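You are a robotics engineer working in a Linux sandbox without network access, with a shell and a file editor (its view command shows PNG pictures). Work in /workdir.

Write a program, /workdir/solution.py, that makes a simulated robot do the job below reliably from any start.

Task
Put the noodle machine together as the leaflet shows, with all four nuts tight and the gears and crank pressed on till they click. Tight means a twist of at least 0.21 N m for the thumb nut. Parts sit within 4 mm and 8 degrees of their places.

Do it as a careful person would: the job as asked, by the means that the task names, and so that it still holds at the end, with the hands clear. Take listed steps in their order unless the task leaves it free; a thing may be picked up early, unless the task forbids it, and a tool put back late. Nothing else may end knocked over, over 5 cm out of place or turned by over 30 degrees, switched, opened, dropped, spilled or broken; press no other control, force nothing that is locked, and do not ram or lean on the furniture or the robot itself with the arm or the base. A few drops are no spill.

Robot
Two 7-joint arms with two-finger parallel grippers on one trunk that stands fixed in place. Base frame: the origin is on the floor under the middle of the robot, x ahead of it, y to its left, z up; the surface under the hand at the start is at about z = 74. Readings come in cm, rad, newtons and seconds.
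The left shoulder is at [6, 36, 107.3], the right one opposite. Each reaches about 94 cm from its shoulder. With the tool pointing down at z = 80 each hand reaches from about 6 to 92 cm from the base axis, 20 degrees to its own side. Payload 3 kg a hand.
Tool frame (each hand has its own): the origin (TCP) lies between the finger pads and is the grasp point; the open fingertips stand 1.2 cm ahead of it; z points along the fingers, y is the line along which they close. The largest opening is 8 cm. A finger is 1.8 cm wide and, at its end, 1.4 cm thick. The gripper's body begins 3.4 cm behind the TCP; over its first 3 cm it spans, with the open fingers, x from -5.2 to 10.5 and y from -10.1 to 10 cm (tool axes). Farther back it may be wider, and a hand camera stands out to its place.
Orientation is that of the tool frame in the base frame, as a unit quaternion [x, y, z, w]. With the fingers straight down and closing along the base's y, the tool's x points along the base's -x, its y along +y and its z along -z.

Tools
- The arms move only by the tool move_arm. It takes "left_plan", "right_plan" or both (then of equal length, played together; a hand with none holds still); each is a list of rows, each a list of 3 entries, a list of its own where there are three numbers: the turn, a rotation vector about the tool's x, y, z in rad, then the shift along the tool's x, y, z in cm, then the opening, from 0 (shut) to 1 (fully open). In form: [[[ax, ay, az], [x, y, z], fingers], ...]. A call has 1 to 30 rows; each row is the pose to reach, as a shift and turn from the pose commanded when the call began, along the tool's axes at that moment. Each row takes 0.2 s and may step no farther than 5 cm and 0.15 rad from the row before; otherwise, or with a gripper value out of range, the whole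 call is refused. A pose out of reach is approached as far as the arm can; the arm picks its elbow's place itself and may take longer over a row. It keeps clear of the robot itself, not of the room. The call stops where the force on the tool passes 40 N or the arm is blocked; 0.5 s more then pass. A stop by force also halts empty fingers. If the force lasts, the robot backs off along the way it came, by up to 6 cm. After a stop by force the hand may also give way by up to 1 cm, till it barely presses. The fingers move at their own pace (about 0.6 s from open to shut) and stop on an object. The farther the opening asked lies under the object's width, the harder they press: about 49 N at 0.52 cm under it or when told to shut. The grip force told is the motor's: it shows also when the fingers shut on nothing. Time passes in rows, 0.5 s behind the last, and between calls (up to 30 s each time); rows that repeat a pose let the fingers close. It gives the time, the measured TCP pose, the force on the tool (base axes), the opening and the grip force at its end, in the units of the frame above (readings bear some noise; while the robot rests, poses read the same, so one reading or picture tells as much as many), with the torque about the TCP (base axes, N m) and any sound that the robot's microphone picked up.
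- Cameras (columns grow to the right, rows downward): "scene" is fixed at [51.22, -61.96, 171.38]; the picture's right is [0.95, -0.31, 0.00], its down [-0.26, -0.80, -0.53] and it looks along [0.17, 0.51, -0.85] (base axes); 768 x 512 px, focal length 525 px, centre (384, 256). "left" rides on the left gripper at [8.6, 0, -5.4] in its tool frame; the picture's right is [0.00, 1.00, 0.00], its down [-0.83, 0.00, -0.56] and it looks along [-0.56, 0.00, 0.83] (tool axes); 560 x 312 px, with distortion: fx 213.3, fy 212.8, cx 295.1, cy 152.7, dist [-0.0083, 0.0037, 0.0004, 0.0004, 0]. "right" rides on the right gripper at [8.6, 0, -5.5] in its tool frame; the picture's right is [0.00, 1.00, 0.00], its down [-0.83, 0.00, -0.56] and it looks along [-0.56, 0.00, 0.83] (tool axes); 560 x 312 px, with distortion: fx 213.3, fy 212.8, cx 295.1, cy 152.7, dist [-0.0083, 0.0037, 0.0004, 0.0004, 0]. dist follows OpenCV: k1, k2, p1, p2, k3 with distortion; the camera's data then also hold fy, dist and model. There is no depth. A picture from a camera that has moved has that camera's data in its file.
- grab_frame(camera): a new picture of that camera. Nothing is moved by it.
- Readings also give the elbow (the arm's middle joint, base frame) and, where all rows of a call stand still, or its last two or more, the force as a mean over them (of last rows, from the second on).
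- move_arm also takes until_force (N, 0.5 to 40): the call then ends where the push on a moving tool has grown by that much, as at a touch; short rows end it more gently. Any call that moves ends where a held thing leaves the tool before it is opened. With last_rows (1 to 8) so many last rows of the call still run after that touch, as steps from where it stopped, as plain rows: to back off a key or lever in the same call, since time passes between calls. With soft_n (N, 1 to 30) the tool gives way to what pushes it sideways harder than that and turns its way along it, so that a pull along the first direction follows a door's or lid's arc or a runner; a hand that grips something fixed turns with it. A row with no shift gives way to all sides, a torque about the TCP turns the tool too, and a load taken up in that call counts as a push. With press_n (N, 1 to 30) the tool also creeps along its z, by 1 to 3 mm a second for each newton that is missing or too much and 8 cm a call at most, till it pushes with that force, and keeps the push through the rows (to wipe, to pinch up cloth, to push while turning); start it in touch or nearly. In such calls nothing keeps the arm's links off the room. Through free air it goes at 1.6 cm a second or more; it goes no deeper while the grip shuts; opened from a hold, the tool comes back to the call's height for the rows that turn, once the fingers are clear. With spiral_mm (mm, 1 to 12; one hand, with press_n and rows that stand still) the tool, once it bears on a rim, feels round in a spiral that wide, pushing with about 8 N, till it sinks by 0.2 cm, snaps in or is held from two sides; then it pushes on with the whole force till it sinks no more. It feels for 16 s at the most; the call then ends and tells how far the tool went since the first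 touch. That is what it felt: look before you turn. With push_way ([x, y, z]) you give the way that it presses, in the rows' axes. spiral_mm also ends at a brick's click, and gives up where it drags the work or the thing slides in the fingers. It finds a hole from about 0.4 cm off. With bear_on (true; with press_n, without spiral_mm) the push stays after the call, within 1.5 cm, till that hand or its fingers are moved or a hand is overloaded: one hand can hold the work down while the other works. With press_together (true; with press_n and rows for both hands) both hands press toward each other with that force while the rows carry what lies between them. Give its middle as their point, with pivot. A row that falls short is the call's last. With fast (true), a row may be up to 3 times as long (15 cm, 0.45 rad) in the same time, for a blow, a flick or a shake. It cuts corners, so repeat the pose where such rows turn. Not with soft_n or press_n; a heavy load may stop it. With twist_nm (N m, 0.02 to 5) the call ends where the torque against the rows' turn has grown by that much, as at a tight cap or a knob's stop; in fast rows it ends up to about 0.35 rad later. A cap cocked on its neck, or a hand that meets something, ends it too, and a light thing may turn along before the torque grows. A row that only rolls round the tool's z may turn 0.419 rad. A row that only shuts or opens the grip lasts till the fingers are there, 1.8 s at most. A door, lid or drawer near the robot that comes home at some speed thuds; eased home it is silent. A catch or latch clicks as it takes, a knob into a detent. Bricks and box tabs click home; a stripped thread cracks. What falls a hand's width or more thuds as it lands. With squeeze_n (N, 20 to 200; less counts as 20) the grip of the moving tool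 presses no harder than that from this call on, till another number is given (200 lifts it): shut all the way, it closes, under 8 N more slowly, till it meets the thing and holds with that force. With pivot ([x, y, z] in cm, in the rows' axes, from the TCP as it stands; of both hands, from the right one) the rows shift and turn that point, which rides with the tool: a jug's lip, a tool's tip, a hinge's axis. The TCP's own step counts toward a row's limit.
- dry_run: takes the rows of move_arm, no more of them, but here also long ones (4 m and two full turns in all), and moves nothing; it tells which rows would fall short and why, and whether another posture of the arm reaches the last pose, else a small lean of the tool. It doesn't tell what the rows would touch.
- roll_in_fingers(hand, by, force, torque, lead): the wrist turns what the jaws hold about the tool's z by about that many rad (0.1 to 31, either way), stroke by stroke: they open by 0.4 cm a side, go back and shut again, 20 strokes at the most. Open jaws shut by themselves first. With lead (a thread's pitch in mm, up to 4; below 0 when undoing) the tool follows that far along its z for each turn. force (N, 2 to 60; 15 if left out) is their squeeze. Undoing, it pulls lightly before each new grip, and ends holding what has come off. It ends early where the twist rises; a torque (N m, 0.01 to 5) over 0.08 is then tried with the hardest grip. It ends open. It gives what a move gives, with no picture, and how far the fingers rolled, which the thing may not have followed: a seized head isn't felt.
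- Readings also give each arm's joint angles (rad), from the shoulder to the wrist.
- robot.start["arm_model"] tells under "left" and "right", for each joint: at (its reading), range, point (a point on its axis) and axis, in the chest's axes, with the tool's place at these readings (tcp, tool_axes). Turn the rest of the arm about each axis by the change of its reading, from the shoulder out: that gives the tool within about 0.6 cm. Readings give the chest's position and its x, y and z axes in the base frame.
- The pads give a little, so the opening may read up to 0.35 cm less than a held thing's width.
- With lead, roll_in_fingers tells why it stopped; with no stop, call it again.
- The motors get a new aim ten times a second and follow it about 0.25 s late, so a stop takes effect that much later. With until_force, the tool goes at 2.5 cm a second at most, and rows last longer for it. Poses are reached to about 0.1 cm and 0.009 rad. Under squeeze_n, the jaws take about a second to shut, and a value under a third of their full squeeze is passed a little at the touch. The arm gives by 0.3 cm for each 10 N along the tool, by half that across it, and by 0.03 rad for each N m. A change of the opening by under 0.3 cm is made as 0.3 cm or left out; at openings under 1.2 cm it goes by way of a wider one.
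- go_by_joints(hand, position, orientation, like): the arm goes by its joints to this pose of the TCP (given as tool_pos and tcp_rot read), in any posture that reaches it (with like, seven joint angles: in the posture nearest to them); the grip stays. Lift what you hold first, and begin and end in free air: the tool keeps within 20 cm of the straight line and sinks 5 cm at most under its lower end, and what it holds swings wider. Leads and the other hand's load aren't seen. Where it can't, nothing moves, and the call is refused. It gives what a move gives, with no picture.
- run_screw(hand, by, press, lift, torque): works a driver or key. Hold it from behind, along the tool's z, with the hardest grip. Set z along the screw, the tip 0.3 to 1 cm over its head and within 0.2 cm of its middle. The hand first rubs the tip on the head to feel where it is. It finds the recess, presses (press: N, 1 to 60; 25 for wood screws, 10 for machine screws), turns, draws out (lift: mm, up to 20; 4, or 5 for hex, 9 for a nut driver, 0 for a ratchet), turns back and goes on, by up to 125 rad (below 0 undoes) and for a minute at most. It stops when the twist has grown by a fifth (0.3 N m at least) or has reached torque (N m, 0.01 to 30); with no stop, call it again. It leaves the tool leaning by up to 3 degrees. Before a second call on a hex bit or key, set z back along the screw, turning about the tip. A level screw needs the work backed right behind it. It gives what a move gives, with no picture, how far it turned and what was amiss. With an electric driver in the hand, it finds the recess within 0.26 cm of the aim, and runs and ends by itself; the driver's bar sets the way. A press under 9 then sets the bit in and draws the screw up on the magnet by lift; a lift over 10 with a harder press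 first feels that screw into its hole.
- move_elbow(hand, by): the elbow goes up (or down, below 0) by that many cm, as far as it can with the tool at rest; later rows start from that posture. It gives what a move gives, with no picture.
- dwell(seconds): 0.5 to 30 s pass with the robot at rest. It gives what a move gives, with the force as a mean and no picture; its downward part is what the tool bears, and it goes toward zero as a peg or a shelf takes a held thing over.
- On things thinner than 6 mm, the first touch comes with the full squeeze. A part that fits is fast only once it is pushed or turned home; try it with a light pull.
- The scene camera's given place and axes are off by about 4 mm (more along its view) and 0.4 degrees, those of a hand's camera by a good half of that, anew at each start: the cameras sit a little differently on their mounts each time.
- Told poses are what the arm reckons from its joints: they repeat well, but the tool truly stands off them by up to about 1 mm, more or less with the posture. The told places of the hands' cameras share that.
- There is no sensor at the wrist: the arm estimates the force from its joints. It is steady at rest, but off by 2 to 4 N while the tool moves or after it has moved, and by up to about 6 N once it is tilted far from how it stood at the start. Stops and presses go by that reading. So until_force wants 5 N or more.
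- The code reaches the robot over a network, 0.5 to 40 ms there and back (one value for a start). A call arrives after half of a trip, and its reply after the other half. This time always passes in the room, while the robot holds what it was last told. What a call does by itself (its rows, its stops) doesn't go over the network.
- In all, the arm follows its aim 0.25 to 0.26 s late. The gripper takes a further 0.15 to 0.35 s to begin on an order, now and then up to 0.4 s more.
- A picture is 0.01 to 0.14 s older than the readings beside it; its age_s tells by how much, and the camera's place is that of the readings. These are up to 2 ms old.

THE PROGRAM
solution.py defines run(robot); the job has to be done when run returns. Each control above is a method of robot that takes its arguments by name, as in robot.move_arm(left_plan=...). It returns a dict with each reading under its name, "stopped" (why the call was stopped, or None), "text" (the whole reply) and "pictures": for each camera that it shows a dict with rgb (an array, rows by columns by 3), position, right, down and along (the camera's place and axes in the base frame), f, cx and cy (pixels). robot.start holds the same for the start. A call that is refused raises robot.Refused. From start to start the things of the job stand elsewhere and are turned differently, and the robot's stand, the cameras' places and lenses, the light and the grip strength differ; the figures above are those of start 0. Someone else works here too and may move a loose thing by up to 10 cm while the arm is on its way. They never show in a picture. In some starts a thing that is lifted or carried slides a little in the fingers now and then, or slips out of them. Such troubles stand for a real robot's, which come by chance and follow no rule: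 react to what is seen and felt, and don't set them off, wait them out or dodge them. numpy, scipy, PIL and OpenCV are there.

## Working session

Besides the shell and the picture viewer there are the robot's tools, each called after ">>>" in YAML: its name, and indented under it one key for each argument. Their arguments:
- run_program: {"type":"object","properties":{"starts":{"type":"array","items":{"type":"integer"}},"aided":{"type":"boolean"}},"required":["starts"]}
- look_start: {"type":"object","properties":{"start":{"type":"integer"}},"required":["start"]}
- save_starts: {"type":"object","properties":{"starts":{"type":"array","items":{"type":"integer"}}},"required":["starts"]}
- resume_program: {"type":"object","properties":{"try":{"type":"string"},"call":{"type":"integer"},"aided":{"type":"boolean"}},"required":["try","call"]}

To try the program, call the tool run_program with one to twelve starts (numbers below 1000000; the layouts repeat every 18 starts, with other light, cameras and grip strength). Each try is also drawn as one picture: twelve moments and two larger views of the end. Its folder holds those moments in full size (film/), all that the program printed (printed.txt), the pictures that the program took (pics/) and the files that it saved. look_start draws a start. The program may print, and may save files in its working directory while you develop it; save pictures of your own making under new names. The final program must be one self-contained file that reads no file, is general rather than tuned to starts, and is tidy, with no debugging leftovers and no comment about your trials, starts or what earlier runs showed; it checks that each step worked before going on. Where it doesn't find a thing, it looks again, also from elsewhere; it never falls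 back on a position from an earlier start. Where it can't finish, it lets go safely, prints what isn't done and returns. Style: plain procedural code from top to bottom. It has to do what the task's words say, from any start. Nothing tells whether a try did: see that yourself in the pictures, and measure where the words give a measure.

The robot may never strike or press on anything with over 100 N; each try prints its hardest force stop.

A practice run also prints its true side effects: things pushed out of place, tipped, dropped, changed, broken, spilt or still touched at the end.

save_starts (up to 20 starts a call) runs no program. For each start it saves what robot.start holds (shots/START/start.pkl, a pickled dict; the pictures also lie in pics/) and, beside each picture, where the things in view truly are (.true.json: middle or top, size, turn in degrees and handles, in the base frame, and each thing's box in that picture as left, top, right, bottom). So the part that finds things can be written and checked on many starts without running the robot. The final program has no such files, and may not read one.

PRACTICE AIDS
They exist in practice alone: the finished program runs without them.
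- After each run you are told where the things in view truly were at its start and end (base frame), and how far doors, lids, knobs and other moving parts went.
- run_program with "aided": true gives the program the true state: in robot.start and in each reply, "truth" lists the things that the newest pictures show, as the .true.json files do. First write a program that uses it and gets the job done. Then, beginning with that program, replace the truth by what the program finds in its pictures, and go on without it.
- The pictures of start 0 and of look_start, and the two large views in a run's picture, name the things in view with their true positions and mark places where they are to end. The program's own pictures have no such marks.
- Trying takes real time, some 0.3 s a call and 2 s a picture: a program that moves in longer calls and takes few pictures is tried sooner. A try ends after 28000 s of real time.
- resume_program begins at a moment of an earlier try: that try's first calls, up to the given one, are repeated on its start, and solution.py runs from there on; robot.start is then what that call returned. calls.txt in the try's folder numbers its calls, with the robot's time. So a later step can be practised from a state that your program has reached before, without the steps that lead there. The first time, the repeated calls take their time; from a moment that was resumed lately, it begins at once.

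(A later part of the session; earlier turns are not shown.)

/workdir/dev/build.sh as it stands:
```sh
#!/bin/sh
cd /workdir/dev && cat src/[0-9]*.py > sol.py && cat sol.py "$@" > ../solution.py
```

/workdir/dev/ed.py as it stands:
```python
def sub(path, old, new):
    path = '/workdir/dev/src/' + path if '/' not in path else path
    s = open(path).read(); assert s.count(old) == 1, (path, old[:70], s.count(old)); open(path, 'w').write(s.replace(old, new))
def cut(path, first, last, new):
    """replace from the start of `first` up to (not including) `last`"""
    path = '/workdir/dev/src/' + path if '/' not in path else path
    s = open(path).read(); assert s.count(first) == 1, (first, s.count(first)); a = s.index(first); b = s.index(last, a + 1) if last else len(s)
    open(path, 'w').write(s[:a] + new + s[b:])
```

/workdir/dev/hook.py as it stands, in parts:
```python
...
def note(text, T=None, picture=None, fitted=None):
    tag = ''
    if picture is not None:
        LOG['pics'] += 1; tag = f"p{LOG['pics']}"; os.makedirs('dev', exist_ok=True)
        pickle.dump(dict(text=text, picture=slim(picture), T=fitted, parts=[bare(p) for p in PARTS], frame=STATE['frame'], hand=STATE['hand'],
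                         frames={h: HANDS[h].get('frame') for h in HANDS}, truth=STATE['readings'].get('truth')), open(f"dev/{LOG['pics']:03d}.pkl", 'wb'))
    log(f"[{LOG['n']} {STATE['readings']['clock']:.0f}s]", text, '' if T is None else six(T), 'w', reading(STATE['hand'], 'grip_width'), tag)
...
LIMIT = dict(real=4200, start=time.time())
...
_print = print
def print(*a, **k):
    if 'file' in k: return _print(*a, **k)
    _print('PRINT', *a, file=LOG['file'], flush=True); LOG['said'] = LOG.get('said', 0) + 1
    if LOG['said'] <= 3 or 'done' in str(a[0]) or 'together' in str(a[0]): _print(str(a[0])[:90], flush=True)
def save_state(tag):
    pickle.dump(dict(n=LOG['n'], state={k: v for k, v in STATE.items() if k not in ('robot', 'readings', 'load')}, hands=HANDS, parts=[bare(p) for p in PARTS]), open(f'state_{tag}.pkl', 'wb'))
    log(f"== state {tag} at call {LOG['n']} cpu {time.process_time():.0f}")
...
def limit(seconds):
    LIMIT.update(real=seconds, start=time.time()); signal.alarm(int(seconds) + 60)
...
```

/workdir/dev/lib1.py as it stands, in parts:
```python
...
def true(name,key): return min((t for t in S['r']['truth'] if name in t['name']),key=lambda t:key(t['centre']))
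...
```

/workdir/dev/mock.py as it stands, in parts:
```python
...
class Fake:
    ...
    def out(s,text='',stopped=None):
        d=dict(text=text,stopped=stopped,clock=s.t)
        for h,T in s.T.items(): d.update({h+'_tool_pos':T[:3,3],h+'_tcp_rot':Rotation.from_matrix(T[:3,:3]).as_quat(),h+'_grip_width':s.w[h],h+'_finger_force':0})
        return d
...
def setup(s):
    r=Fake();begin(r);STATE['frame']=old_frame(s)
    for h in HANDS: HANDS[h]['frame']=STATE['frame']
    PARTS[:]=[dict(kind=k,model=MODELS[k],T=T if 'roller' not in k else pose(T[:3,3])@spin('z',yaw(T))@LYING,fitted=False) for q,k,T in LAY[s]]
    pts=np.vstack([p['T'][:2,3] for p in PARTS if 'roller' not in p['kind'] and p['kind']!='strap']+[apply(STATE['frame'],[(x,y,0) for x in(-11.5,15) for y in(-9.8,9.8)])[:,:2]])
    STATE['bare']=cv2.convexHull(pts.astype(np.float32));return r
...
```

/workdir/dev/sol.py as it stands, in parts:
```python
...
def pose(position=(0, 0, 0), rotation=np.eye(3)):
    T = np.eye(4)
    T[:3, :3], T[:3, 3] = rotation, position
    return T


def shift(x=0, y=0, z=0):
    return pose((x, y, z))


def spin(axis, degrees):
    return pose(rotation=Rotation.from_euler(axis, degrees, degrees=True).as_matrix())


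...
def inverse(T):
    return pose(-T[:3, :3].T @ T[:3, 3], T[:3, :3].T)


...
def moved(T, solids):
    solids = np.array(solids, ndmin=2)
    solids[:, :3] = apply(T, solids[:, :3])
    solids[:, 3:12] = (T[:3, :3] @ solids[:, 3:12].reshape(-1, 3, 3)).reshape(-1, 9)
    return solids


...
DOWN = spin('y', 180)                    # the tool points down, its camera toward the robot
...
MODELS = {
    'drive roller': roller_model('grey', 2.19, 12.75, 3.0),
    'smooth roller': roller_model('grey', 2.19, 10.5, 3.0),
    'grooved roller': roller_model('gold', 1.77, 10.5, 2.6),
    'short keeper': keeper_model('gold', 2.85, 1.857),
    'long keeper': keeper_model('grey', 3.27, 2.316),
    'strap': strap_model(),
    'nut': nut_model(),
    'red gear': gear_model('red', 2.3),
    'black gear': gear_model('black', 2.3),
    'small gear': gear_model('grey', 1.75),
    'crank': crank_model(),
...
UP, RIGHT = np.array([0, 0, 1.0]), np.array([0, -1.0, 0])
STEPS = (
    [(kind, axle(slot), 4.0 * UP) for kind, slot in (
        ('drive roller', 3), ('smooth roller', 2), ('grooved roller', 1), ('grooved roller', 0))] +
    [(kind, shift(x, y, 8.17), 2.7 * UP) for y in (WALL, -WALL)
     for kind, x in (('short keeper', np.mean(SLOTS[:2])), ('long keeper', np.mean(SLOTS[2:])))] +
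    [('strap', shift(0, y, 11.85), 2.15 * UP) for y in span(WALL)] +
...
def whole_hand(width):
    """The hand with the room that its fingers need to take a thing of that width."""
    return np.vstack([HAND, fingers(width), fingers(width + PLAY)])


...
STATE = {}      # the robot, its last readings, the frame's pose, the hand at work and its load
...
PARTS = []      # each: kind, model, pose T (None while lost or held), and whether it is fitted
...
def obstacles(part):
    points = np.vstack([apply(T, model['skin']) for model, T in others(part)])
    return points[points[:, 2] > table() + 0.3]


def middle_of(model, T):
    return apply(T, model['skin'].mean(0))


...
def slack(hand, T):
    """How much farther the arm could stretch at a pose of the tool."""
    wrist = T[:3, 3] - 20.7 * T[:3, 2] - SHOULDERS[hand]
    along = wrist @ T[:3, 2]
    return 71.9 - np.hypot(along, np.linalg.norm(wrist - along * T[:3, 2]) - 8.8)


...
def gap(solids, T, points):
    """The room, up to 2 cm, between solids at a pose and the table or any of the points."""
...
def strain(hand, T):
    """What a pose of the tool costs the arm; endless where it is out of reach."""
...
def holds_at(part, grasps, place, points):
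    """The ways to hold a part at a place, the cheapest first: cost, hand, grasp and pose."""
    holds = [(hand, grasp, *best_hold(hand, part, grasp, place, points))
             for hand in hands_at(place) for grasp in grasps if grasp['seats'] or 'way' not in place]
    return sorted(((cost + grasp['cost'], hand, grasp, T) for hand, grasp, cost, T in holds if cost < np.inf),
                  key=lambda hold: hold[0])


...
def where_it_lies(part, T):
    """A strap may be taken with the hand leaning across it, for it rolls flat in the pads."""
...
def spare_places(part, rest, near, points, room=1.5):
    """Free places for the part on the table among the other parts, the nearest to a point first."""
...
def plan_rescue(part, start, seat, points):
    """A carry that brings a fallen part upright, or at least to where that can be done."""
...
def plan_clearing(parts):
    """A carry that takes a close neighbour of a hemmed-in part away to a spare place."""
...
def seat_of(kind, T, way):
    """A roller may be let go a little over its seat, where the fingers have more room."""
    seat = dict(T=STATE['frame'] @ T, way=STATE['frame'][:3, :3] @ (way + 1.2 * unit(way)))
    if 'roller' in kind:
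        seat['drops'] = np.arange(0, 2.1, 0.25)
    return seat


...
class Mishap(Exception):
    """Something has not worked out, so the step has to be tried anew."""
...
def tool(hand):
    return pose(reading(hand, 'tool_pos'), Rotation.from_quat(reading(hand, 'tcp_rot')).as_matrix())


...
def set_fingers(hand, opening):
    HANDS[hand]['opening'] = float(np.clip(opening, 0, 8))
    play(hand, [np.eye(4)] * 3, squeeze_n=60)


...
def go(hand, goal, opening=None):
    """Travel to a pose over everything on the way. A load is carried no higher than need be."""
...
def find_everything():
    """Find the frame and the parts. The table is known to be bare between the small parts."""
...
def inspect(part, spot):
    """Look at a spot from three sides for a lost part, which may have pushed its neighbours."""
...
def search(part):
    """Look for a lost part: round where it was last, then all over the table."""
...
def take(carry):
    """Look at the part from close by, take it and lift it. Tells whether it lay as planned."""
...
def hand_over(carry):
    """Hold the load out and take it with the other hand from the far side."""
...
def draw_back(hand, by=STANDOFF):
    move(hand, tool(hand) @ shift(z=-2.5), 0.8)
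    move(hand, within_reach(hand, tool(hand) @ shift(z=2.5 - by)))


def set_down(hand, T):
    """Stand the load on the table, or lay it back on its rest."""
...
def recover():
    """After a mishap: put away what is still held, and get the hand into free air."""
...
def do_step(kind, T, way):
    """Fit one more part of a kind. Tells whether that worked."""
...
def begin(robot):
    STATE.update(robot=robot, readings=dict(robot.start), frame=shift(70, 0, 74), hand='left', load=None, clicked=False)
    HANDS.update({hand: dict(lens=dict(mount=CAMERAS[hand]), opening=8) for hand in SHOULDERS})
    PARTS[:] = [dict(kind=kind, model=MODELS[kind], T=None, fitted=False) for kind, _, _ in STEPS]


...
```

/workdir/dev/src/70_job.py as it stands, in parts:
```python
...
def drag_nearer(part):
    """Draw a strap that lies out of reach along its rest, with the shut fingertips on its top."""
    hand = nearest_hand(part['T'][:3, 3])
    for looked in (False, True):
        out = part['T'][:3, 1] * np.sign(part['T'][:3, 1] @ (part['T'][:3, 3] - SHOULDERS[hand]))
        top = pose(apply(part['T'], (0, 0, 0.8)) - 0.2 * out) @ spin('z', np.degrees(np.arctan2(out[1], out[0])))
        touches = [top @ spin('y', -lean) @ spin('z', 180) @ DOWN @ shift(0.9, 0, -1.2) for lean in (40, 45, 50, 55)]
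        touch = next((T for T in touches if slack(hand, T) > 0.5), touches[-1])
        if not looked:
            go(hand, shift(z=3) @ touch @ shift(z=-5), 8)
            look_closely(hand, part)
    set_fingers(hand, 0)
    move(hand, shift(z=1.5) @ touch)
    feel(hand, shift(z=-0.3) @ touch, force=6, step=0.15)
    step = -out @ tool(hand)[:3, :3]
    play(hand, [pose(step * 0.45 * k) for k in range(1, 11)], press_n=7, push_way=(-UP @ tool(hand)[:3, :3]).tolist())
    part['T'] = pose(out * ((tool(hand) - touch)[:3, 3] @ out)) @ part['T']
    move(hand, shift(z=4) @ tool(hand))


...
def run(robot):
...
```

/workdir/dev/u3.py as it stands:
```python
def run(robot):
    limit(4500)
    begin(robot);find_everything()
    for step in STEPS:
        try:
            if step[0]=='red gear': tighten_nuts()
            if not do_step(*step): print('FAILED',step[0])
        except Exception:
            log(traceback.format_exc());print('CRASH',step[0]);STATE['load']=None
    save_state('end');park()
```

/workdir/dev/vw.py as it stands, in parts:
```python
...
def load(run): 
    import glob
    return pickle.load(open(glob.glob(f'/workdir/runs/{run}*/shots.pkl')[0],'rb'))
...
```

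```bash
cd /workdir/dev; cat > t24.py <<'EOF'
"""rescue planning on fallen parts: t24.py seed count [kinds]"""
from mock import *
import mock
rng=np.random.default_rng(int(sys.argv[1]))
kinds=sys.argv[3].split(',') if len(sys.argv)>3 else ['nut','short keeper','long keeper','red gear','small gear','crank','chute','strap','grooved roller']
for it in range(int(sys.argv[2])):
  for kind in kinds:
    m=MODELS[kind]
    for ri,rest in enumerate(m['rests']):
        if ri==0: continue
        s=int(rng.integers(18));r=setup(s);first=max(i for i,st in enumerate(STEPS) if st[0]==kind)
        for i,(k,T,w) in enumerate(STEPS[:first]):
            p=next(p for p in PARTS if p['kind']==k and not p['fitted']);p.update(T=STATE['frame']@T,fitted=True)
        part=next(p for p in PARTS if p['kind']==kind and not p['fitted']);home=part['T'][:2,3]
        for _ in range(300):
            xy=home+rng.normal(0,5,2);T=shift(*xy,74)@spin('z',rng.uniform(0,360))@rest
            if xy[0]>55 and gap(m['solids'],shift(z=2)@T,obstacles(part)+2*UP)>0.1: break
        part['T']=T;room=gap(m['solids'],shift(z=2)@T,obstacles(part)+2*UP);LOGS[:]=[];t=time.time();STATE['hand']='right'
        ok=do_step(*STEPS[first])
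        print(s,kind,ri,xy.round(),f'room {room:.1f}','OK' if ok else 'FAIL','cpu',round(time.time()-t),[l[5:].replace(kind,'').replace('False False','T').replace('True False','H').replace('True True','HS') for l in LOGS],flush=True)
EOF
timeout 560 python3 t24.py 1 1
```

```text
8 nut 1 [ 82. -40.] room 2.0 OK cpu 1 []
9 nut 2 [ 80. -44.] room 2.0 OK cpu 191 [' right 2.1 T [ 60. -22.]', ' right 5.5 H [ 60. -22.]']
4 nut 3 [ 63. -42.] room 2.0 OK cpu 12 [' left 6.0 H [ 60. -22.]']
7 short keeper 1 [ 61. -21.] room 2.0 OK cpu 4 [' right 4.2 T [ 59. -22.]']
2 short keeper 2 [ 61. -17.] room 0.8 FAIL cpu 4 []
5 short keeper 3 [ 55. -12.] room 1.3 OK cpu 11 [' right 6.1 H [ 59. -22.]']
13 long keeper 1 [ 59. -35.] room 2.0 OK cpu 7 [' right 4.4 T [ 59. -20.]']
17 long keeper 2 [ 62. -34.] room 2.0 OK cpu 8 [' left 6.4 H [ 60. -25.]']
15 long keeper 3 [ 61. -35.] room 2.0 OK cpu 3 [' right 2.5 T [ 60. -30.]']
8 red gear 1 [ 77. -51.] room 2.0 OK cpu 74 [' left 7.4 H [ 64. -24.]']
10 red gear 2 [ 71. -40.] room 2.0 OK cpu 14 [' left 4.5 H [ 60. -12.]']
9 red gear 3 [ 88. -41.] room 2.0 OK cpu 14 [' left 4.5 H [ 60. -22.]']
15 small gear 1 [ 78. -36.] room 2.0 OK cpu 20 [' left 6.3 H [ 60. -22.]']
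3 small gear 2 [ 67. -19.] room 2.0 OK cpu 100 [' right 1.3 T [ 60. -22.]', ' left 5.1 H [ 60. -22.]']
15 small gear 3 [ 69. -39.] room 2.0 OK cpu 18 [' left 4.3 H [ 60. -22.]']
11 crank 1 [ 60. -40.] room 2.0 OK cpu 15 [' right 3.7 T [ 59. -24.]', ' left 4.5 T [ 60. -22.]']
17 crank 2 [ 69. -42.] room 2.0 OK cpu 6 [' left 7.7 H [ 56. -22.]']
17 chute 1 [ 84. -25.] room 2.0 OK cpu 16 [' left 4.6 H [ 56. -18.]']
8 strap 1 [86. 16.] room 2.0 OK cpu 30 []
   SHORT left [  66.84   31.04   82.1     7.27 -124.83    3.78] -0.9593509199056882
   SHORT left [  68.29   30.87   81.81    7.27 -124.83    3.78] -2.432813774430798
   SHORT left [  69.74   30.7    81.52    7.27 -124.83    3.78] -3.906847189285031
   SHORT left [  71.19   30.53   81.23    7.27 -124.83    3.78] -5.381419694468235
   SHORT left [  72.64   30.36   80.94    7.27 -124.83    3.78] -6.856502081589767
   SHORT left [  74.09   30.19   80.65    7.27 -124.83    3.78] -8.33206720525284
   SHORT left [  75.54   30.02   80.36    7.27 -124.83    3.78] -9.808089804908874
   SHORT left [  76.99   29.85   80.06    7.27 -124.83    3.78] -11.28454634477383
   SHORT left [  78.44   29.68   79.77    7.27 -124.83    3.78] -12.761414869715153
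   SHORT left [  79.89   29.51   79.48    7.27 -124.83    3.78] -14.238674875289774
   SHORT left [  81.34   29.34   79.19    7.27 -124.83    3.78] -15.716307190344537
   SHORT left [  82.79   29.17   78.9     7.27 -124.83    3.78] -17.194293870790972
   SHORT left [  84.24   29.     78.61    7.27 -124.83    3.78] -18.672618103337726
   SHORT left [  85.69   28.83   78.32    7.27 -124.83    3.78] -20.151264118112906
   SHORT left [  87.14   28.66   78.03    7.27 -124.83    3.78] -21.630217109235957
   SHORT left [  87.14   28.66   78.03    7.27 -124.83    3.78] -21.630217109235957
   SHORT left [  87.14   28.66   78.03    7.27 -124.83    3.78] -21.630217109235957
   SHORT left [  87.14   28.66   77.88    7.27 -124.83    3.78] -21.647000794345033
   SHORT left [  87.14   28.66   77.73    7.27 -124.83    3.78] -21.664020875215783
   SHORT left [  87.14   28.66   77.58    7.27 -124.83    3.78] -21.6812772281926
   SHORT left [  87.14   28.66   77.43    7.27 -124.83    3.78] -21.698769727886358
   SHORT left [  87.14   28.66   77.28    7.27 -124.83    3.78] -21.716498247179473
   SHORT left [  87.14   28.66   77.13    7.27 -124.83    3.78] -21.734462657231035
   SHORT left [  87.14   28.66   76.98    7.27 -124.83    3.78] -21.7526628274819
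   SHORT left [  87.14   28.66   76.83    7.27 -124.83    3.78] -21.771098625660017
   SHORT left [  87.14   28.66   76.68    7.27 -124.83    3.78] -21.789769917785506
   SHORT left [  87.14   28.66   76.53    7.27 -124.83    3.78] -21.80867656817611
   SHORT left [  87.14   28.66   76.38    7.27 -124.83    3.78] -21.827818439452543
   SHORT left [  87.14   28.66   76.23    7.27 -124.83    3.78] -21.84719539254384
   SHORT left [  87.14   28.66   76.23    7.27 -124.83    3.78] -21.84719539254384
   SHORT left [  87.14   28.66   76.23    7.27 -124.83    3.78] -21.84719539254384
   SHORT left [  87.14   28.66   76.68    7.27 -124.83    3.78] -21.789769917785506
   SHORT left [  87.14   28.66   77.13    7.27 -124.83    3.78] -21.734462657231035
   SHORT left [  87.14   28.66   77.58    7.27 -124.83    3.78] -21.681277228192613
   SHORT left [  87.14   28.66   78.03    7.27 -124.83    3.78] -21.630217109235957
   SHORT left [  87.14   28.66   78.48    7.27 -124.83    3.78] -21.581285638928748
   SHORT left [  87.14   28.66   78.93    7.27 -124.83    3.78] -21.534486014629493
   SHORT left [  87.14   28.66   79.38    7.27 -124.83    3.78] -21.489821291317583
   SHORT left [  87.14   28.66   79.83    7.27 -124.83    3.78] -21.447294380465507
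   SHORT left [  87.14   28.66   80.28    7.27 -124.83    3.78] -21.406908048953795
   SHORT left [  87.14   28.66   80.73    7.27 -124.83    3.78] -21.368664918029708
   SHORT left [  87.14   28.66   82.06    7.27 -124.83    3.78] -21.267958119426623
   SHORT left [  87.14   28.66   83.39    7.27 -124.83    3.78] -21.186144403310408
   SHORT left [  87.14   28.66   84.73    7.27 -124.83    3.78] -21.12326892204382
   SHORT left [  87.14   28.66   84.73    7.27 -124.83    3.78] -21.12326892204382
   SHORT left [  87.14   28.66   84.73    7.27 -124.83    3.78] -21.12326892204382
   SHORT left [  87.14   28.66   84.73    7.27 -124.83    3.78] -21.12326892204382Traceback (most recent call last):
  File "/workdir/dev/t24.py", line 19, in <module>
    ok=do_step(*STEPS[first])
  File "/workdir/dev/sol.py", line 1603, in do_step
    if not advance(kind, seat_of(kind, T, way)):
           ~~~~~~~^^^^^^^^^^^^^^^^^^^^^^^^^^^^^
  File "/workdir/dev/sol.py", line 1588, in advance
    if carry and take(carry.get('giver', carry)):
                 ~~~~^^^^^^^^^^^^^^^^^^^^^^^^^^^
  File "/workdir/dev/sol.py", line 1337, in take
    go(hand, carry['take'] @ shift(z=-STANDOFF), grasp['width'] + PLAY)
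    ~~^^^^^^^^^^^^^^^^^^^^^^^^^^^^^^^^^^^^^^^^^^^^^^^^^^^^^^^^^^^^^^^^^
  File "/workdir/dev/sol.py", line 1142, in go
    stopped = follow(hand, path)
  File "/workdir/dev/sol.py", line 1055, in follow
    stopped = play(hand, [inverse(tool(hand)) @ T for T in stretch], **options)
  File "/workdir/dev/sol.py", line 1039, in play
    return call('move_arm', **{hand + '_plan': rows}, **options)['stopped']
           ~~~~^^^^^^^^^^^^^^^^^^^^^^^^^^^^^^^^^^^^^^^^^^^^^^^^^
  File "/workdir/dev/sol.py", line 1015, in call
    reply = getattr(STATE['robot'], name)(**arguments)
  File "/workdir/dev/mock.py", line 16, in move_arm
    T=nudge(np.r_[r[1],r[0]]);d,a=apart(prev,T);assert d<=5 and a<=8.59,(d,a);prev=T;s.t+=.2
                                                       ^^^^^^^^^^^^^^^^
AssertionError: (np.float64(21.718427333642214), np.float64(1.636570181038763e-14))
```

```bash
cd /workdir/dev; python3 - <<'EOF'
from ed import *
sub('70_job.py','''        touch = next((T for T in touches if slack(hand, T) > 0.5), touches[-1])
''','''        touch = next((T for T in touches if slack(hand, T) > 0.5), touches[-1])
        if slack(hand, touch) < -1:
            raise Mishap('it lies out of reach')
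''')
EOF
sh build.sh hook.py u3.py
cat > t25.py <<'EOF'
from mock import *
import cProfile,pstats
r=setup(2);first=max(i for i,st in enumerate(STEPS) if st[0]=='short keeper')
for i,(k,T,w) in enumerate(STEPS[:first]):
    p=next(p for p in PARTS if p['kind']==k and not p['fitted']);p.update(T=STATE['frame']@T,fitted=True)
part=next(p for p in PARTS if p['kind']=='short keeper' and not p['fitted']);m=part['model']
for yw in (0,45,90,135):
    part['T']=shift(61,-17,74)@spin('z',yw)@m['rests'][2];pts=obstacles(part);st=where_it_lies(part,part['T'])
    t=time.time();h=holds_at(part,m['pinches'],st,pts);c=plan_rescue(part,st,seat_of(*STEPS[first]),pts)
    print(yw,round(gap(m['solids'],shift(z=2)@part['T'],pts+2*UP),1),len(h),c and (c['hand'],'giver' in c,c['cost']),round(time.time()-t))
r=setup(9);part=next(p for p in PARTS if p['kind']=='nut');m=part['model'];part['T']=shift(80,-44,74)@spin('z',40)@m['rests'][2];pts=obstacles(part)
cProfile.run("c=plan_rescue(part,where_it_lies(part,part['T']),seat_of(*STEPS[10]),pts)",'/tmp/prof');pstats.Stats('/tmp/prof').sort_stats('cumtime').print_stats(12)
EOF
timeout 500 python3 t25.py | cut -c1-150
```

```text
0 0.5 0 None 2
45 1.4 3 ('left', True, np.float64(6.627851925216156)) 4
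90 1.3 2 ('left', True, np.float64(6.665043807723928)) 5
135 0.6 2 ('right', True, np.float64(8.483775343605336)) 4
Tue Dec 29 00:15:16 2026    /tmp/prof

         12650334 function calls (12650322 primitive calls) in 103.999 seconds

   Ordered by: cumulative time
   List reduced from 136 to 12 due to restriction <12>

   ncalls  tottime  percall  cumtime  percall filename:lineno(function)
        1    0.000    0.000  103.999  103.999 {built-in method builtins.exec}
        1    0.000    0.000  103.999  103.999 <string>:1(<module>)
        1    0.000    0.000  103.999  103.999 /workdir/dev/sol.py:954(plan_rescue)
       13    0.001    0.000   91.447    7.034 /workdir/dev/sol.py:959(righting)
     14/2    0.000    0.000   88.225   44.112 {built-in method builtins.next}
        1    0.001    0.001   77.056   77.056 /workdir/dev/sol.py:969(<genexpr>)
    93777    2.516    0.000   61.325    0.001 /workdir/dev/sol.py:821(best_hold)
      120    0.288    0.002   54.402    0.453 /workdir/dev/sol.py:842(best_carry)
    10633    0.773    0.000   48.795    0.005 /workdir/dev/sol.py:804(crowding)
      130    0.002    0.000   45.493    0.350 /workdir/dev/sol.py:961(<genexpr>)
      117    0.068    0.001   45.491    0.389 /workdir/dev/sol.py:895(best_hand_over)
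     1592    0.155    0.000   38.497    0.024 /workdir/dev/sol.py:866(hands_fit)
```

```bash
cd /workdir/dev; cat > u4.py <<'EOF'
def upset(part, rng):
    """dev: carry a part to a free place, tilt it and let it fall"""
    model, points = part['model'], obstacles(part); start = where_it_lies(part, part['T'])
    holds = [h for h in holds_at(part, model['grasps'], start, points) if h[1] == 'right']
    if not holds: return False
    mode = rng.choice(['over', 'over', 'side']) if 'keeper' not in part['kind'] else rng.choice(['over', 'side'])
    _, hand, grasp, T = max(holds, key=lambda h: (-h[2]['tool'][0, 2] * -1 if mode == 'over' else 0) * 1 - 0.02 * h[0] + (h[2]['tool'][0, 2] if mode == 'over' else 0))
    near = np.array([rng.uniform(58, 80), rng.uniform(-42, -20), 0])
    spot = next(spare_places(part, model['upright'], near, points, 1.95))['T'][:3, 3]
    solids = np.vstack([whole_hand(grasp['width']), moved(inverse(grasp['tool']), model['solids'])])
    for h in np.arange(7, 16):
        tilts = [spin('y', 88)] if mode == 'over' else [spin('x', 65), spin('x', -65)]
        opts = [pose(spot + h * UP) @ spin('z', y) @ t @ DOWN for y in range(0, 360, 20) for t in tilts]
        opts = [o for o in opts if strain(hand, o) < 3 and gap(solids, o, points) > 0.8]
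        if opts: break
    else: return False
    if not take(dict(part=part, hand=hand, grasp=grasp, take=T)): return False
    go(hand, min(opts, key=lambda o: strain(hand, o)))
    up = (tool(hand) @ part['held'])[2, 2]
    set_fingers(hand, 8); log('== DROPPED', part['kind'], mode, 'up', round(up, 2), 'at', tool(hand)[:3, 3])
    part['last'], STATE['load'] = tool(hand), None
    draw_back(hand, 4)
    return True
def truth(kind):
    return [(x['name'], np.round(x['centre'], 1).tolist(), np.round(x['size'], 1).tolist()) for x in STATE['readings'].get('truth') or [] if kind.split()[-1] in x['name']]
def run(robot):
    limit(3300)
    begin(robot); find_everything()
    rng = np.random.default_rng(int(abs(robot.start['pictures']['scene']['rgb'].astype(int).sum())))
    kinds = ['nut'] + list(rng.permutation(['nut', 'short keeper', 'long keeper', 'red gear', 'small gear', 'crank', 'chute', 'black gear', 'short keeper'])); out = []
    for kind in kinds:
        if STATE['readings']['clock'] > 1000 or time.time() - LIMIT['start'] > 2400: break
        try:
            parts = [p for p in PARTS if p['kind'] == kind and p['T'] is not None and p['T'][2, 2] > 0.99]
            part = parts[rng.integers(len(parts))]; save_state(kind.replace(' ', '_'))
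            if not upset(part, rng): log('no upset', kind); continue
            story = kind
            for _ in range(5):
                try:
                    for p in PARTS:
                        if p['T'] is None and not p.get('missing'): search(p)
                    if part['T'] is None: story += ' LOST'; break
                    log('== IS', kind, 'up', part['T'][2, :3], middle_of(part['model'], part['T']), truth(kind)); story += f" up={part['T'][2, 2]:.1f}"
                    if part['T'][2, 2] > 0.98: break
                    save_state('fallen_' + kind.replace(' ', '_'))
                    seat = seat_of(*next(s for s in STEPS if s[0] == kind)); seat['T'] = shift(x=100) @ seat['T']
                    carry = plan_rescue(part, where_it_lies(part, part['T']), seat, obstacles(part)) or plan_clearing([part])
                    if carry is None: story += ' NOPLAN'; break
                    story += ' H' if 'giver' in carry else ' T'; note(f"plan {kind} {carry['hand']} {'giver' in carry}", carry['leave'])
                    if take(carry.get('giver', carry)):
                        if 'giver' in carry: hand_over(carry)
                        set_down(carry['hand'], carry['leave'] @ inverse(carry['grasp']['tool']))
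                        carry['part'].update(last=carry['part']['T'], T=None); inspect(carry['part'], middle_of(carry['part']['model'], carry['part']['last']))
                except Mishap as mishap:
                    print(f'{kind}: {mishap}'); story += ' M'; recover()
            out.append(story); log('== STORY', story)
        except Mishap as mishap:
            print(f'{kind}: {mishap}'); recover()
        except Exception:
            log(traceback.format_exc()); out.append('CRASH ' + kind); STATE['load'] = None
    _print('; '.join(out))
EOF
python3 - <<'EOF'
s=open('/workdir/dev/u4.py').read()
s=s.replace("key=lambda h: (-h[2]['tool'][0, 2] * -1 if mode == 'over' else 0) * 1 - 0.02 * h[0] + (h[2]['tool'][0, 2] if mode == 'over' else 0))","key=lambda h: (h[2]['tool'][0, 2] if mode == 'over' else 0) - 0.02 * h[0])")
open('/workdir/dev/u4.py','w').write(s)
EOF
sh build.sh hook.py u4.py
cat > t26.py <<'EOF'
from mock import *
import sol
log=print
exec(open('u4.py').read().split('def truth')[0])
rng=np.random.default_rng(0)
for kind in ['nut','short keeper','long keeper','red gear','small gear','crank','chute']:
    r=setup(3);print(upset(next(p for p in PARTS if p['kind']==kind),rng))
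EOF
timeout 300 python3 t26.py; python3 - <<'EOF'
import json
print(json.load(open('/workdir/shots/3/pics/000_scene.true.json'))['things'][5])
EOF
```

```text
== DROPPED nut side up 0.42 at [ 64. -42.  83.]
True
== DROPPED short keeper side up 0.42 at [ 60. -28.  83.]
True
== DROPPED long keeper side up 0.42 at [ 70. -26.  83.]
True
== DROPPED red gear side up 0.42 at [ 68. -26.  83.]
True
== DROPPED small gear over up -0.47 at [ 66. -26.  82.]
True
== DROPPED crank side up 0.42 at [ 68.49 -28.49  85.  ]
True
== DROPPED chute side up 0.39 at [ 86. -30.  83.]
True
{'name': 'short keeper', 'centre': [61.2, -30.1, 75.9], 'size': [2.1, 5.7, 3.7], 'yaw': -71.0, 'tilt': 0, 'foot_top_z': [74.0, 77.7], 'box': [478, 221, 500, 238]}
```

```bash
cd /workdir/dev; sed -i "s/np.round(x\['size'\], 1).tolist())/x.get('tilt'))/" u4.py; sh build.sh hook.py u4.py
```

```text
(no output)
```

>>> run_program:
  starts: [1,2,4,7,9,12]
  aided: true

```text
start 1: the program ran to its end; ended at 1146 s after 436 calls; force stops 0; side effects: none; picture: runs/027_start1/film.png
truly, at the start (base frame, cm): grooved roller middle [59.3, 20.4, 76.6], turned 3.0 degrees; grooved roller middle [66.1, 20.7, 76.6], turned 3.0 degrees; smooth roller middle [72.9, 21.1, 77.0], turned 3.0 degrees; long drive roller middle [79.8, 20.3, 77.0], turned 3.0 degrees; short keeper middle [60.2, -17.8, 75.9], turned -106.0 degrees; short keeper middle [58.5, -30.9, 75.9], turned -103.0 degrees; long keeper middle [58.5, -25.4, 75.9], turned -82.0 degrees; long keeper middle [60.7, -37.4, 75.9], turned -99.0 degrees; top strap middle [87.1, 25.7, 75.6], turned -89.0 degrees; top strap middle [91.7, 25.8, 75.6], turned -89.0 degrees; feed chute middle [85.6, -27.5, 75.2], turned -121.0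 degrees; thumb nut middle [66.7, -17.3, 74.8], turned -93.0 degrees; thumb nut middle [67.1, -24.9, 74.8], turned -81.0 degrees; thumb nut middle [67.7, -33.4, 74.8], turned -75.0 degrees; thumb nut middle [67.2, -39.7, 74.8], turned -97.0 degrees; small gear middle [73.4, -19.1, 75.1], turned -105.0 degrees
truly, at the end (base frame, cm): 
short keeper: stopped in row 4 (right hand): the arm was blocked; the commanded pose is no
while making good: stopped in row 4 (right hand): the arm was blocked (forearm on somethin
while making good: stopped in row 2 (right hand): the arm was blocked (forearm on somethin
nut up=1.0; black gear up=1.0; small gear up=-0.5 T up=-0.5 H up=1.0; long keeper up=-0.0 T up=-0.0 T up=-0.0 T up=-0.0 T up=-0.0 T; nut up=1.0; crank up=-0.0 T up=-0.0 T up=-0.0 T up=-0.0 NOPLAN

start 2: the program ran to its end; ended at 1044 s after 402 calls; force stops 2, the hardest at 40 N; side effects: none; picture: runs/027_start2/film.png
truly, at the start (base frame, cm): grooved roller middle [58.9, 24.5, 76.6], turned 5.0 degrees; grooved roller middle [65.6, 25.2, 76.6], turned 5.0 degrees; smooth roller middle [72.4, 25.8, 77.0], turned 5.0 degrees; long drive roller middle [79.3, 25.3, 77.0], turned 5.0 degrees; short keeper middle [57.6, -17.2, 75.9], turned -60.0 degrees; short keeper middle [60.8, -30.7, 75.9], turned -93.0 degrees; long keeper middle [60.5, -25.4, 75.9], turned -103.0 degrees; long keeper middle [59.7, -35.7, 75.9], turned -81.0 degrees; top strap middle [87.4, 20.4, 75.6], turned -94.0 degrees; top strap middle [92.0, 20.1, 75.6], turned -94.0 degrees; feed chute middle [86.8, -20.3, 75.2], turned -64.0 degrees; thumb nut middle [65.7, -18.2, 74.8], turned -93.0 degrees; thumb nut middle [73.9, -26.2, 74.8], turned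 -90.0 degrees; thumb nut middle [69.1, -29.5, 74.8], turned -75.0 degrees; thumb nut middle [68.1, -43.1, 74.8], turned -99.0 degrees; small gear middle [73.7, -19.3, 75.1], turned -70.0 degrees
truly, at the end (base frame, cm): 
small gear: the arm fell short
while making good: stopped in row 13 (right hand): the force on the tool passed its limit 
while making good: the arm fell short
nut up=-1.0 T up=-1.0 NOPLAN; short keeper up=-1.0 H up=1.0; chute up=1.0; black gear up=1.0; red gear LOST; nut up=1.0

start 4: the program ran to its end; ended at 1145 s after 449 calls; force stops 0; side effects: none; picture: runs/027_start4/film.png
truly, at the start (base frame, cm): grooved roller middle [58.4, 25.4, 76.6], turned 8.0 degrees; grooved roller middle [65.1, 26.4, 76.6], turned 8.0 degrees; smooth roller middle [71.9, 27.4, 77.0], turned 8.0 degrees; long drive roller middle [78.7, 27.3, 77.0], turned 8.0 degrees; short keeper middle [57.7, -18.6, 75.9], turned -83.0 degrees; short keeper middle [60.9, -31.5, 75.9], turned -78.0 degrees; long keeper middle [59.1, -24.6, 75.9], turned -104.0 degrees; long keeper middle [59.2, -36.4, 75.9], turned -89.0 degrees; top strap middle [87.0, 19.8, 75.6], turned -95.0 degrees; top strap middle [91.6, 19.4, 75.6], turned -95.0 degrees; feed chute middle [91.8, -26.6, 75.2], turned -55.0 degrees; thumb nut middle [66.9, -17.3, 74.8], turned -87.0 degrees; thumb nut middle [74.0, -26.7, 74.8], turned -110.0 degrees; thumb nut middle [67.3, -31.4, 74.8], turned -91.0 degrees; thumb nut middle [61.6, -43.2, 74.8], turned -108.0 degrees; small gear middle [73.1, -17.1, 75.1], turned -83.0 degrees
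truly, at the end (base frame, cm): grooved roller middle [58.4, 25.4, 76.6], turned 8.0 degrees; grooved roller middle [65.1, 26.4, 76.6], turned 8.0 degrees; smooth roller middle [71.9, 27.4, 77.0], turned 8.0 degrees; long drive roller middle [78.7, 27.3, 77.0], turned 8.0 degrees; short keeper middle [73.1, -42.8, 75.9], turned 23.0 degrees; short keeper middle [90.4, -23.4, 75.0], turned 51.0 degrees; long keeper middle [59.1, -24.6, 75.9], turned -104.0 degrees; long keeper middle [60.0, -18.1, 75.9], turned -90.0 degrees; top strap middle [87.0, 19.8, 75.6], turned -95.0 degrees; top strap middle [91.6, 19.4, 75.6], turned -95.0 degrees; feed chute middle [80.3, -37.0, 75.2], turned 42.0 degrees; thumb nut middle [66.9, -17.3, 74.8], turned -87.0 degrees; thumb nut middle [76.2, -16.6, 75.4], turned 159.0 degrees; thumb nut middle [66.0, -24.0, 74.8], turned -103.0 degrees; thumb nut middle [61.6, -43.2, 74.8], turned -108.0 degrees; small gear middle [73.1, -17.1, 75.1], turned -83.0 degrees
short keeper: the arm fell short
short keeper: the arm fell short
short keeper: the arm fell short
nut up=0.1 NOPLAN; black gear up=1.0; chute up=1.0; nut up=0.8 T up=1.0; short keeper up=-1.0 H M up=-1.0 H M up=-1.0 H M up=-1.0 H M up=-1.0 H M; red gear up=1.0; short keeper up=0.0 NOPLAN; long keeper up=-0.2 H up=1.0

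start 7: the program ran to its end; ended at 1030 s after 385 calls; force stops 0; side effects: none; picture: runs/027_start7/film.png
truly, at the start (base frame, cm): grooved roller middle [59.0, 21.4, 76.6], turned 6.0 degrees; grooved roller middle [65.7, 22.2, 76.6], turned 6.0 degrees; smooth roller middle [72.5, 22.9, 77.0], turned 6.0 degrees; long drive roller middle [79.4, 22.6, 77.0], turned 6.0 degrees; short keeper middle [58.7, -17.3, 75.9], turned -66.0 degrees; short keeper middle [60.0, -31.1, 75.9], turned -100.0 degrees; long keeper middle [57.9, -25.1, 75.9], turned -97.0 degrees; long keeper middle [59.9, -35.9, 75.9], turned -85.0 degrees; top strap middle [88.4, 21.7, 75.6], turned -83.0 degrees; top strap middle [93.0, 22.3, 75.6], turned -83.0 degrees; feed chute middle [90.8, -23.6, 75.2], turned -110.0 degrees; thumb nut middle [68.6, -17.1, 74.8], turned -64.0 degrees; thumb nut middle [67.6, -29.6, 74.8], turned -117.0 degrees; thumb nut middle [70.0, -23.3, 74.8], turned -97.0 degrees; thumb nut middle [65.1, -45.7, 74.8], turned -73.0 degrees; small gear middle [80.3, -17.6, 75.1], turned -119.0 degrees
truly, at the end (base frame, cm): grooved roller middle [59.0, 21.4, 76.6], turned 6.0 degrees; grooved roller middle [65.7, 22.2, 76.6], turned 6.0 degrees; smooth roller middle [72.5, 22.9, 77.0], turned 6.0 degrees; long drive roller middle [79.4, 22.6, 77.0], turned 6.0 degrees; short keeper middle [69.9, -19.6, 75.0], turned 116.0 degrees; short keeper middle [77.1, -29.7, 75.9], turned -177.0 degrees; long keeper middle [65.6, -33.5, 75.9], turned -105.0 degrees; long keeper middle [59.9, -35.9, 75.9], turned -84.0 degrees; top strap middle [88.4, 21.7, 75.6], turned -83.0 degrees; top strap middle [93.0, 22.3, 75.6], turned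 -83.0 degrees; feed chute middle [88.0, -14.0, 75.2], turned -113.0 degrees; thumb nut middle [68.6, -16.9, 74.8], turned -65.0 degrees; thumb nut middle [67.6, -29.6, 74.8], turned -117.0 degrees; thumb nut middle [62.4, -43.1, 74.8], turned 29.0 degrees; thumb nut middle [65.1, -45.7, 74.8], turned -73.0 degrees; small gear middle [78.1, -19.9, 75.1], turned -148.0 degrees
nut: stopped in row 2 (right hand): the arm was blocked; the commanded pose is now the mea
while making good: stopped in row 2 (right hand): the arm was blocked (forearm on somethin
while making good: stopped in row 2 (right hand): the arm was blocked (forearm on somethin
nut up=1.0; black gear up=1.0; short keeper up=0.0 NOPLAN; small gear up=1.0; long keeper up=1.0; crank up=0.0 T up=0.0 T up=1.0; chute up=1.0; short keeper up=-1.0 T up=-1.0 T up=-1.0 T up=-1.0 NOPLAN; red gear up=1.0

start 9: the program ran to its end; ended at 1034 s after 407 calls; force stops 0; side effects: none; picture: runs/027_start9/film.png
truly, at the start (base frame, cm): grooved roller middle [58.5, 28.9, 76.6], turned 0.0 degrees; grooved roller middle [65.3, 28.8, 76.6], turned 0.0 degrees; smooth roller middle [72.1, 28.8, 77.0], turned 0.0 degrees; long drive roller middle [78.9, 27.6, 77.0], turned 0.0 degrees; short keeper middle [61.1, -18.9, 75.9], turned -60.0 degrees; short keeper middle [59.5, -33.0, 75.9], turned -99.0 degrees; long keeper middle [60.2, -25.0, 75.9], turned -95.0 degrees; long keeper middle [60.7, -37.9, 75.9], turned -85.0 degrees; top strap middle [87.1, 13.3, 75.6], turned -80.0 degrees; top strap middle [91.7, 14.1, 75.6], turned -80.0 degrees; feed chute middle [82.9, -30.2, 75.2], turned -107.0 degrees; thumb nut middle [68.1, -20.6, 74.8], turned -113.0 degrees; thumb nut middle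 [67.2, -25.8, 74.8], turned -88.0 degrees; thumb nut middle [71.1, -32.6, 74.8], turned -60.0 degrees; thumb nut middle [75.3, -46.1, 74.8], turned -78.0 degrees; small gear middle [77.5, -17.5, 75.1], turned -113.0 degrees
truly, at the end (base frame, cm): grooved roller middle [58.5, 28.9, 76.6], turned 0.0 degrees; grooved roller middle [65.3, 28.8, 76.6], turned 0.0 degrees; smooth roller middle [72.1, 28.8, 77.0], turned 0.0 degrees; long drive roller middle [78.9, 27.6, 77.0], turned 0.0 degrees; short keeper middle [78.0, -23.9, 75.9], turned 0.0 degrees; short keeper middle [52.9, -36.1, 75.9], turned -64.0 degrees; long keeper middle [66.2, -44.0, 75.9], turned -90.0 degrees; long keeper middle [60.7, -37.9, 75.9], turned -85.0 degrees; top strap middle [87.1, 13.3, 75.6], turned -80.0 degrees; top strap middle [91.7, 14.1, 75.6], turned -80.0 degrees; feed chute middle [88.9, -28.2, 75.2], turned -108.0 degrees; thumb nut middle [68.6, -20.2, 74.8], turned -118.0 degrees; thumb nut middle [65.4, -34.9, 74.8], turned -84.0 degrees; thumb nut middle [71.1, -32.6, 74.8], turned -60.0 degrees; thumb nut middle [62.0, -25.9, 74.8], turned 82.0 degrees; small gear middle [78.4, -34.7, 75.1], turned 162.0 degrees
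nut: it is not where it was
short keeper: stopped in row 6 (right hand): the held thing left the tool; the commanded p
short keeper: stopped in row 11 (right hand): the held thing left the tool; the commanded 
red gear up=1.0; crank up=0.0 T up=0.0 T up=0.0 T up=0.0 T up=0.0 T; nut up=0.9 T up=1.0; chute up=1.0; small gear up=1.0; black gear up=-1.0 H up=1.0

start 12: the program ran to its end; ended at 1020 s after 400 calls; force stops 0; side effects: none; picture: runs/027_start12/film.png
truly, at the start (base frame, cm): grooved roller middle [58.2, 25.1, 76.6], turned -8.0 degrees; grooved roller middle [64.9, 24.1, 76.6], turned -8.0 degrees; smooth roller middle [71.7, 23.1, 77.0], turned -8.0 degrees; long drive roller middle [78.2, 21.1, 77.0], turned -8.0 degrees; short keeper middle [59.3, -20.2, 75.9], turned -79.0 degrees; short keeper middle [57.8, -29.6, 75.9], turned -74.0 degrees; long keeper middle [60.3, -24.9, 75.9], turned -84.0 degrees; long keeper middle [59.2, -36.7, 75.9], turned -56.0 degrees; top strap middle [89.2, 24.8, 75.6], turned -101.0 degrees; top strap middle [93.8, 23.9, 75.6], turned -101.0 degrees; feed chute middle [82.7, -27.6, 75.2], turned -88.0 degrees; thumb nut middle [68.1, -17.8, 74.8], turned -88.0 degrees; thumb nut middle [73.8, -19.3, 74.8], turned -88.0 degrees; thumb nut middle [66.0, -33.8, 74.8], turned -116.0 degrees; thumb nut middle [63.4, -42.6, 74.8], turned -95.0 degrees; small gear middle [80.2, -17.7, 75.1], turned -89.0 degrees
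truly, at the end (base frame, cm): grooved roller middle [58.2, 25.1, 76.6], turned -8.0 degrees; grooved roller middle [64.9, 24.1, 76.6], turned -8.0 degrees; smooth roller middle [71.7, 23.1, 77.0], turned -8.0 degrees; long drive roller middle [78.2, 21.1, 77.0], turned -8.0 degrees; short keeper middle [59.3, -20.2, 75.9], turned -79.0 degrees; short keeper middle [56.9, -28.8, 75.9], turned -35.0 degrees; long keeper middle [64.2, -26.1, 75.9], turned -135.0 degrees; long keeper middle [59.2, -36.7, 75.9], turned -56.0 degrees; top strap middle [89.2, 24.8, 75.6], turned -101.0 degrees; top strap middle [93.8, 23.9, 75.6], turned -101.0 degrees; feed chute middle [82.7, -27.6, 75.2], turned -88.0 degrees; thumb nut middle [81.1, -36.8, 74.8], turned -39.0 degrees; thumb nut middle [64.0, -15.9, 74.8], turned -78.0 degrees; thumb nut middle [66.0, -33.8, 74.8], turned -116.0 degrees; thumb nut middle [63.4, -42.6, 74.8], turned -95.0 degrees; small gear middle [72.0, -24.0, 75.1], turned -119.0 degrees
black gear: stopped in row 5 (right hand): the held thing left the tool; the commanded pos
short keeper: it is not where it was
short keeper: it is not where it was
nut up=1.0; nut up=1.0; long keeper up=-1.0 H up=1.0; small gear up=-0.5 T M up=-0.5 T up=-0.5 NOPLAN; crank up=0.1 H M up=0.1 H M up=0.1 H M up=0.1 T up=1.0
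```

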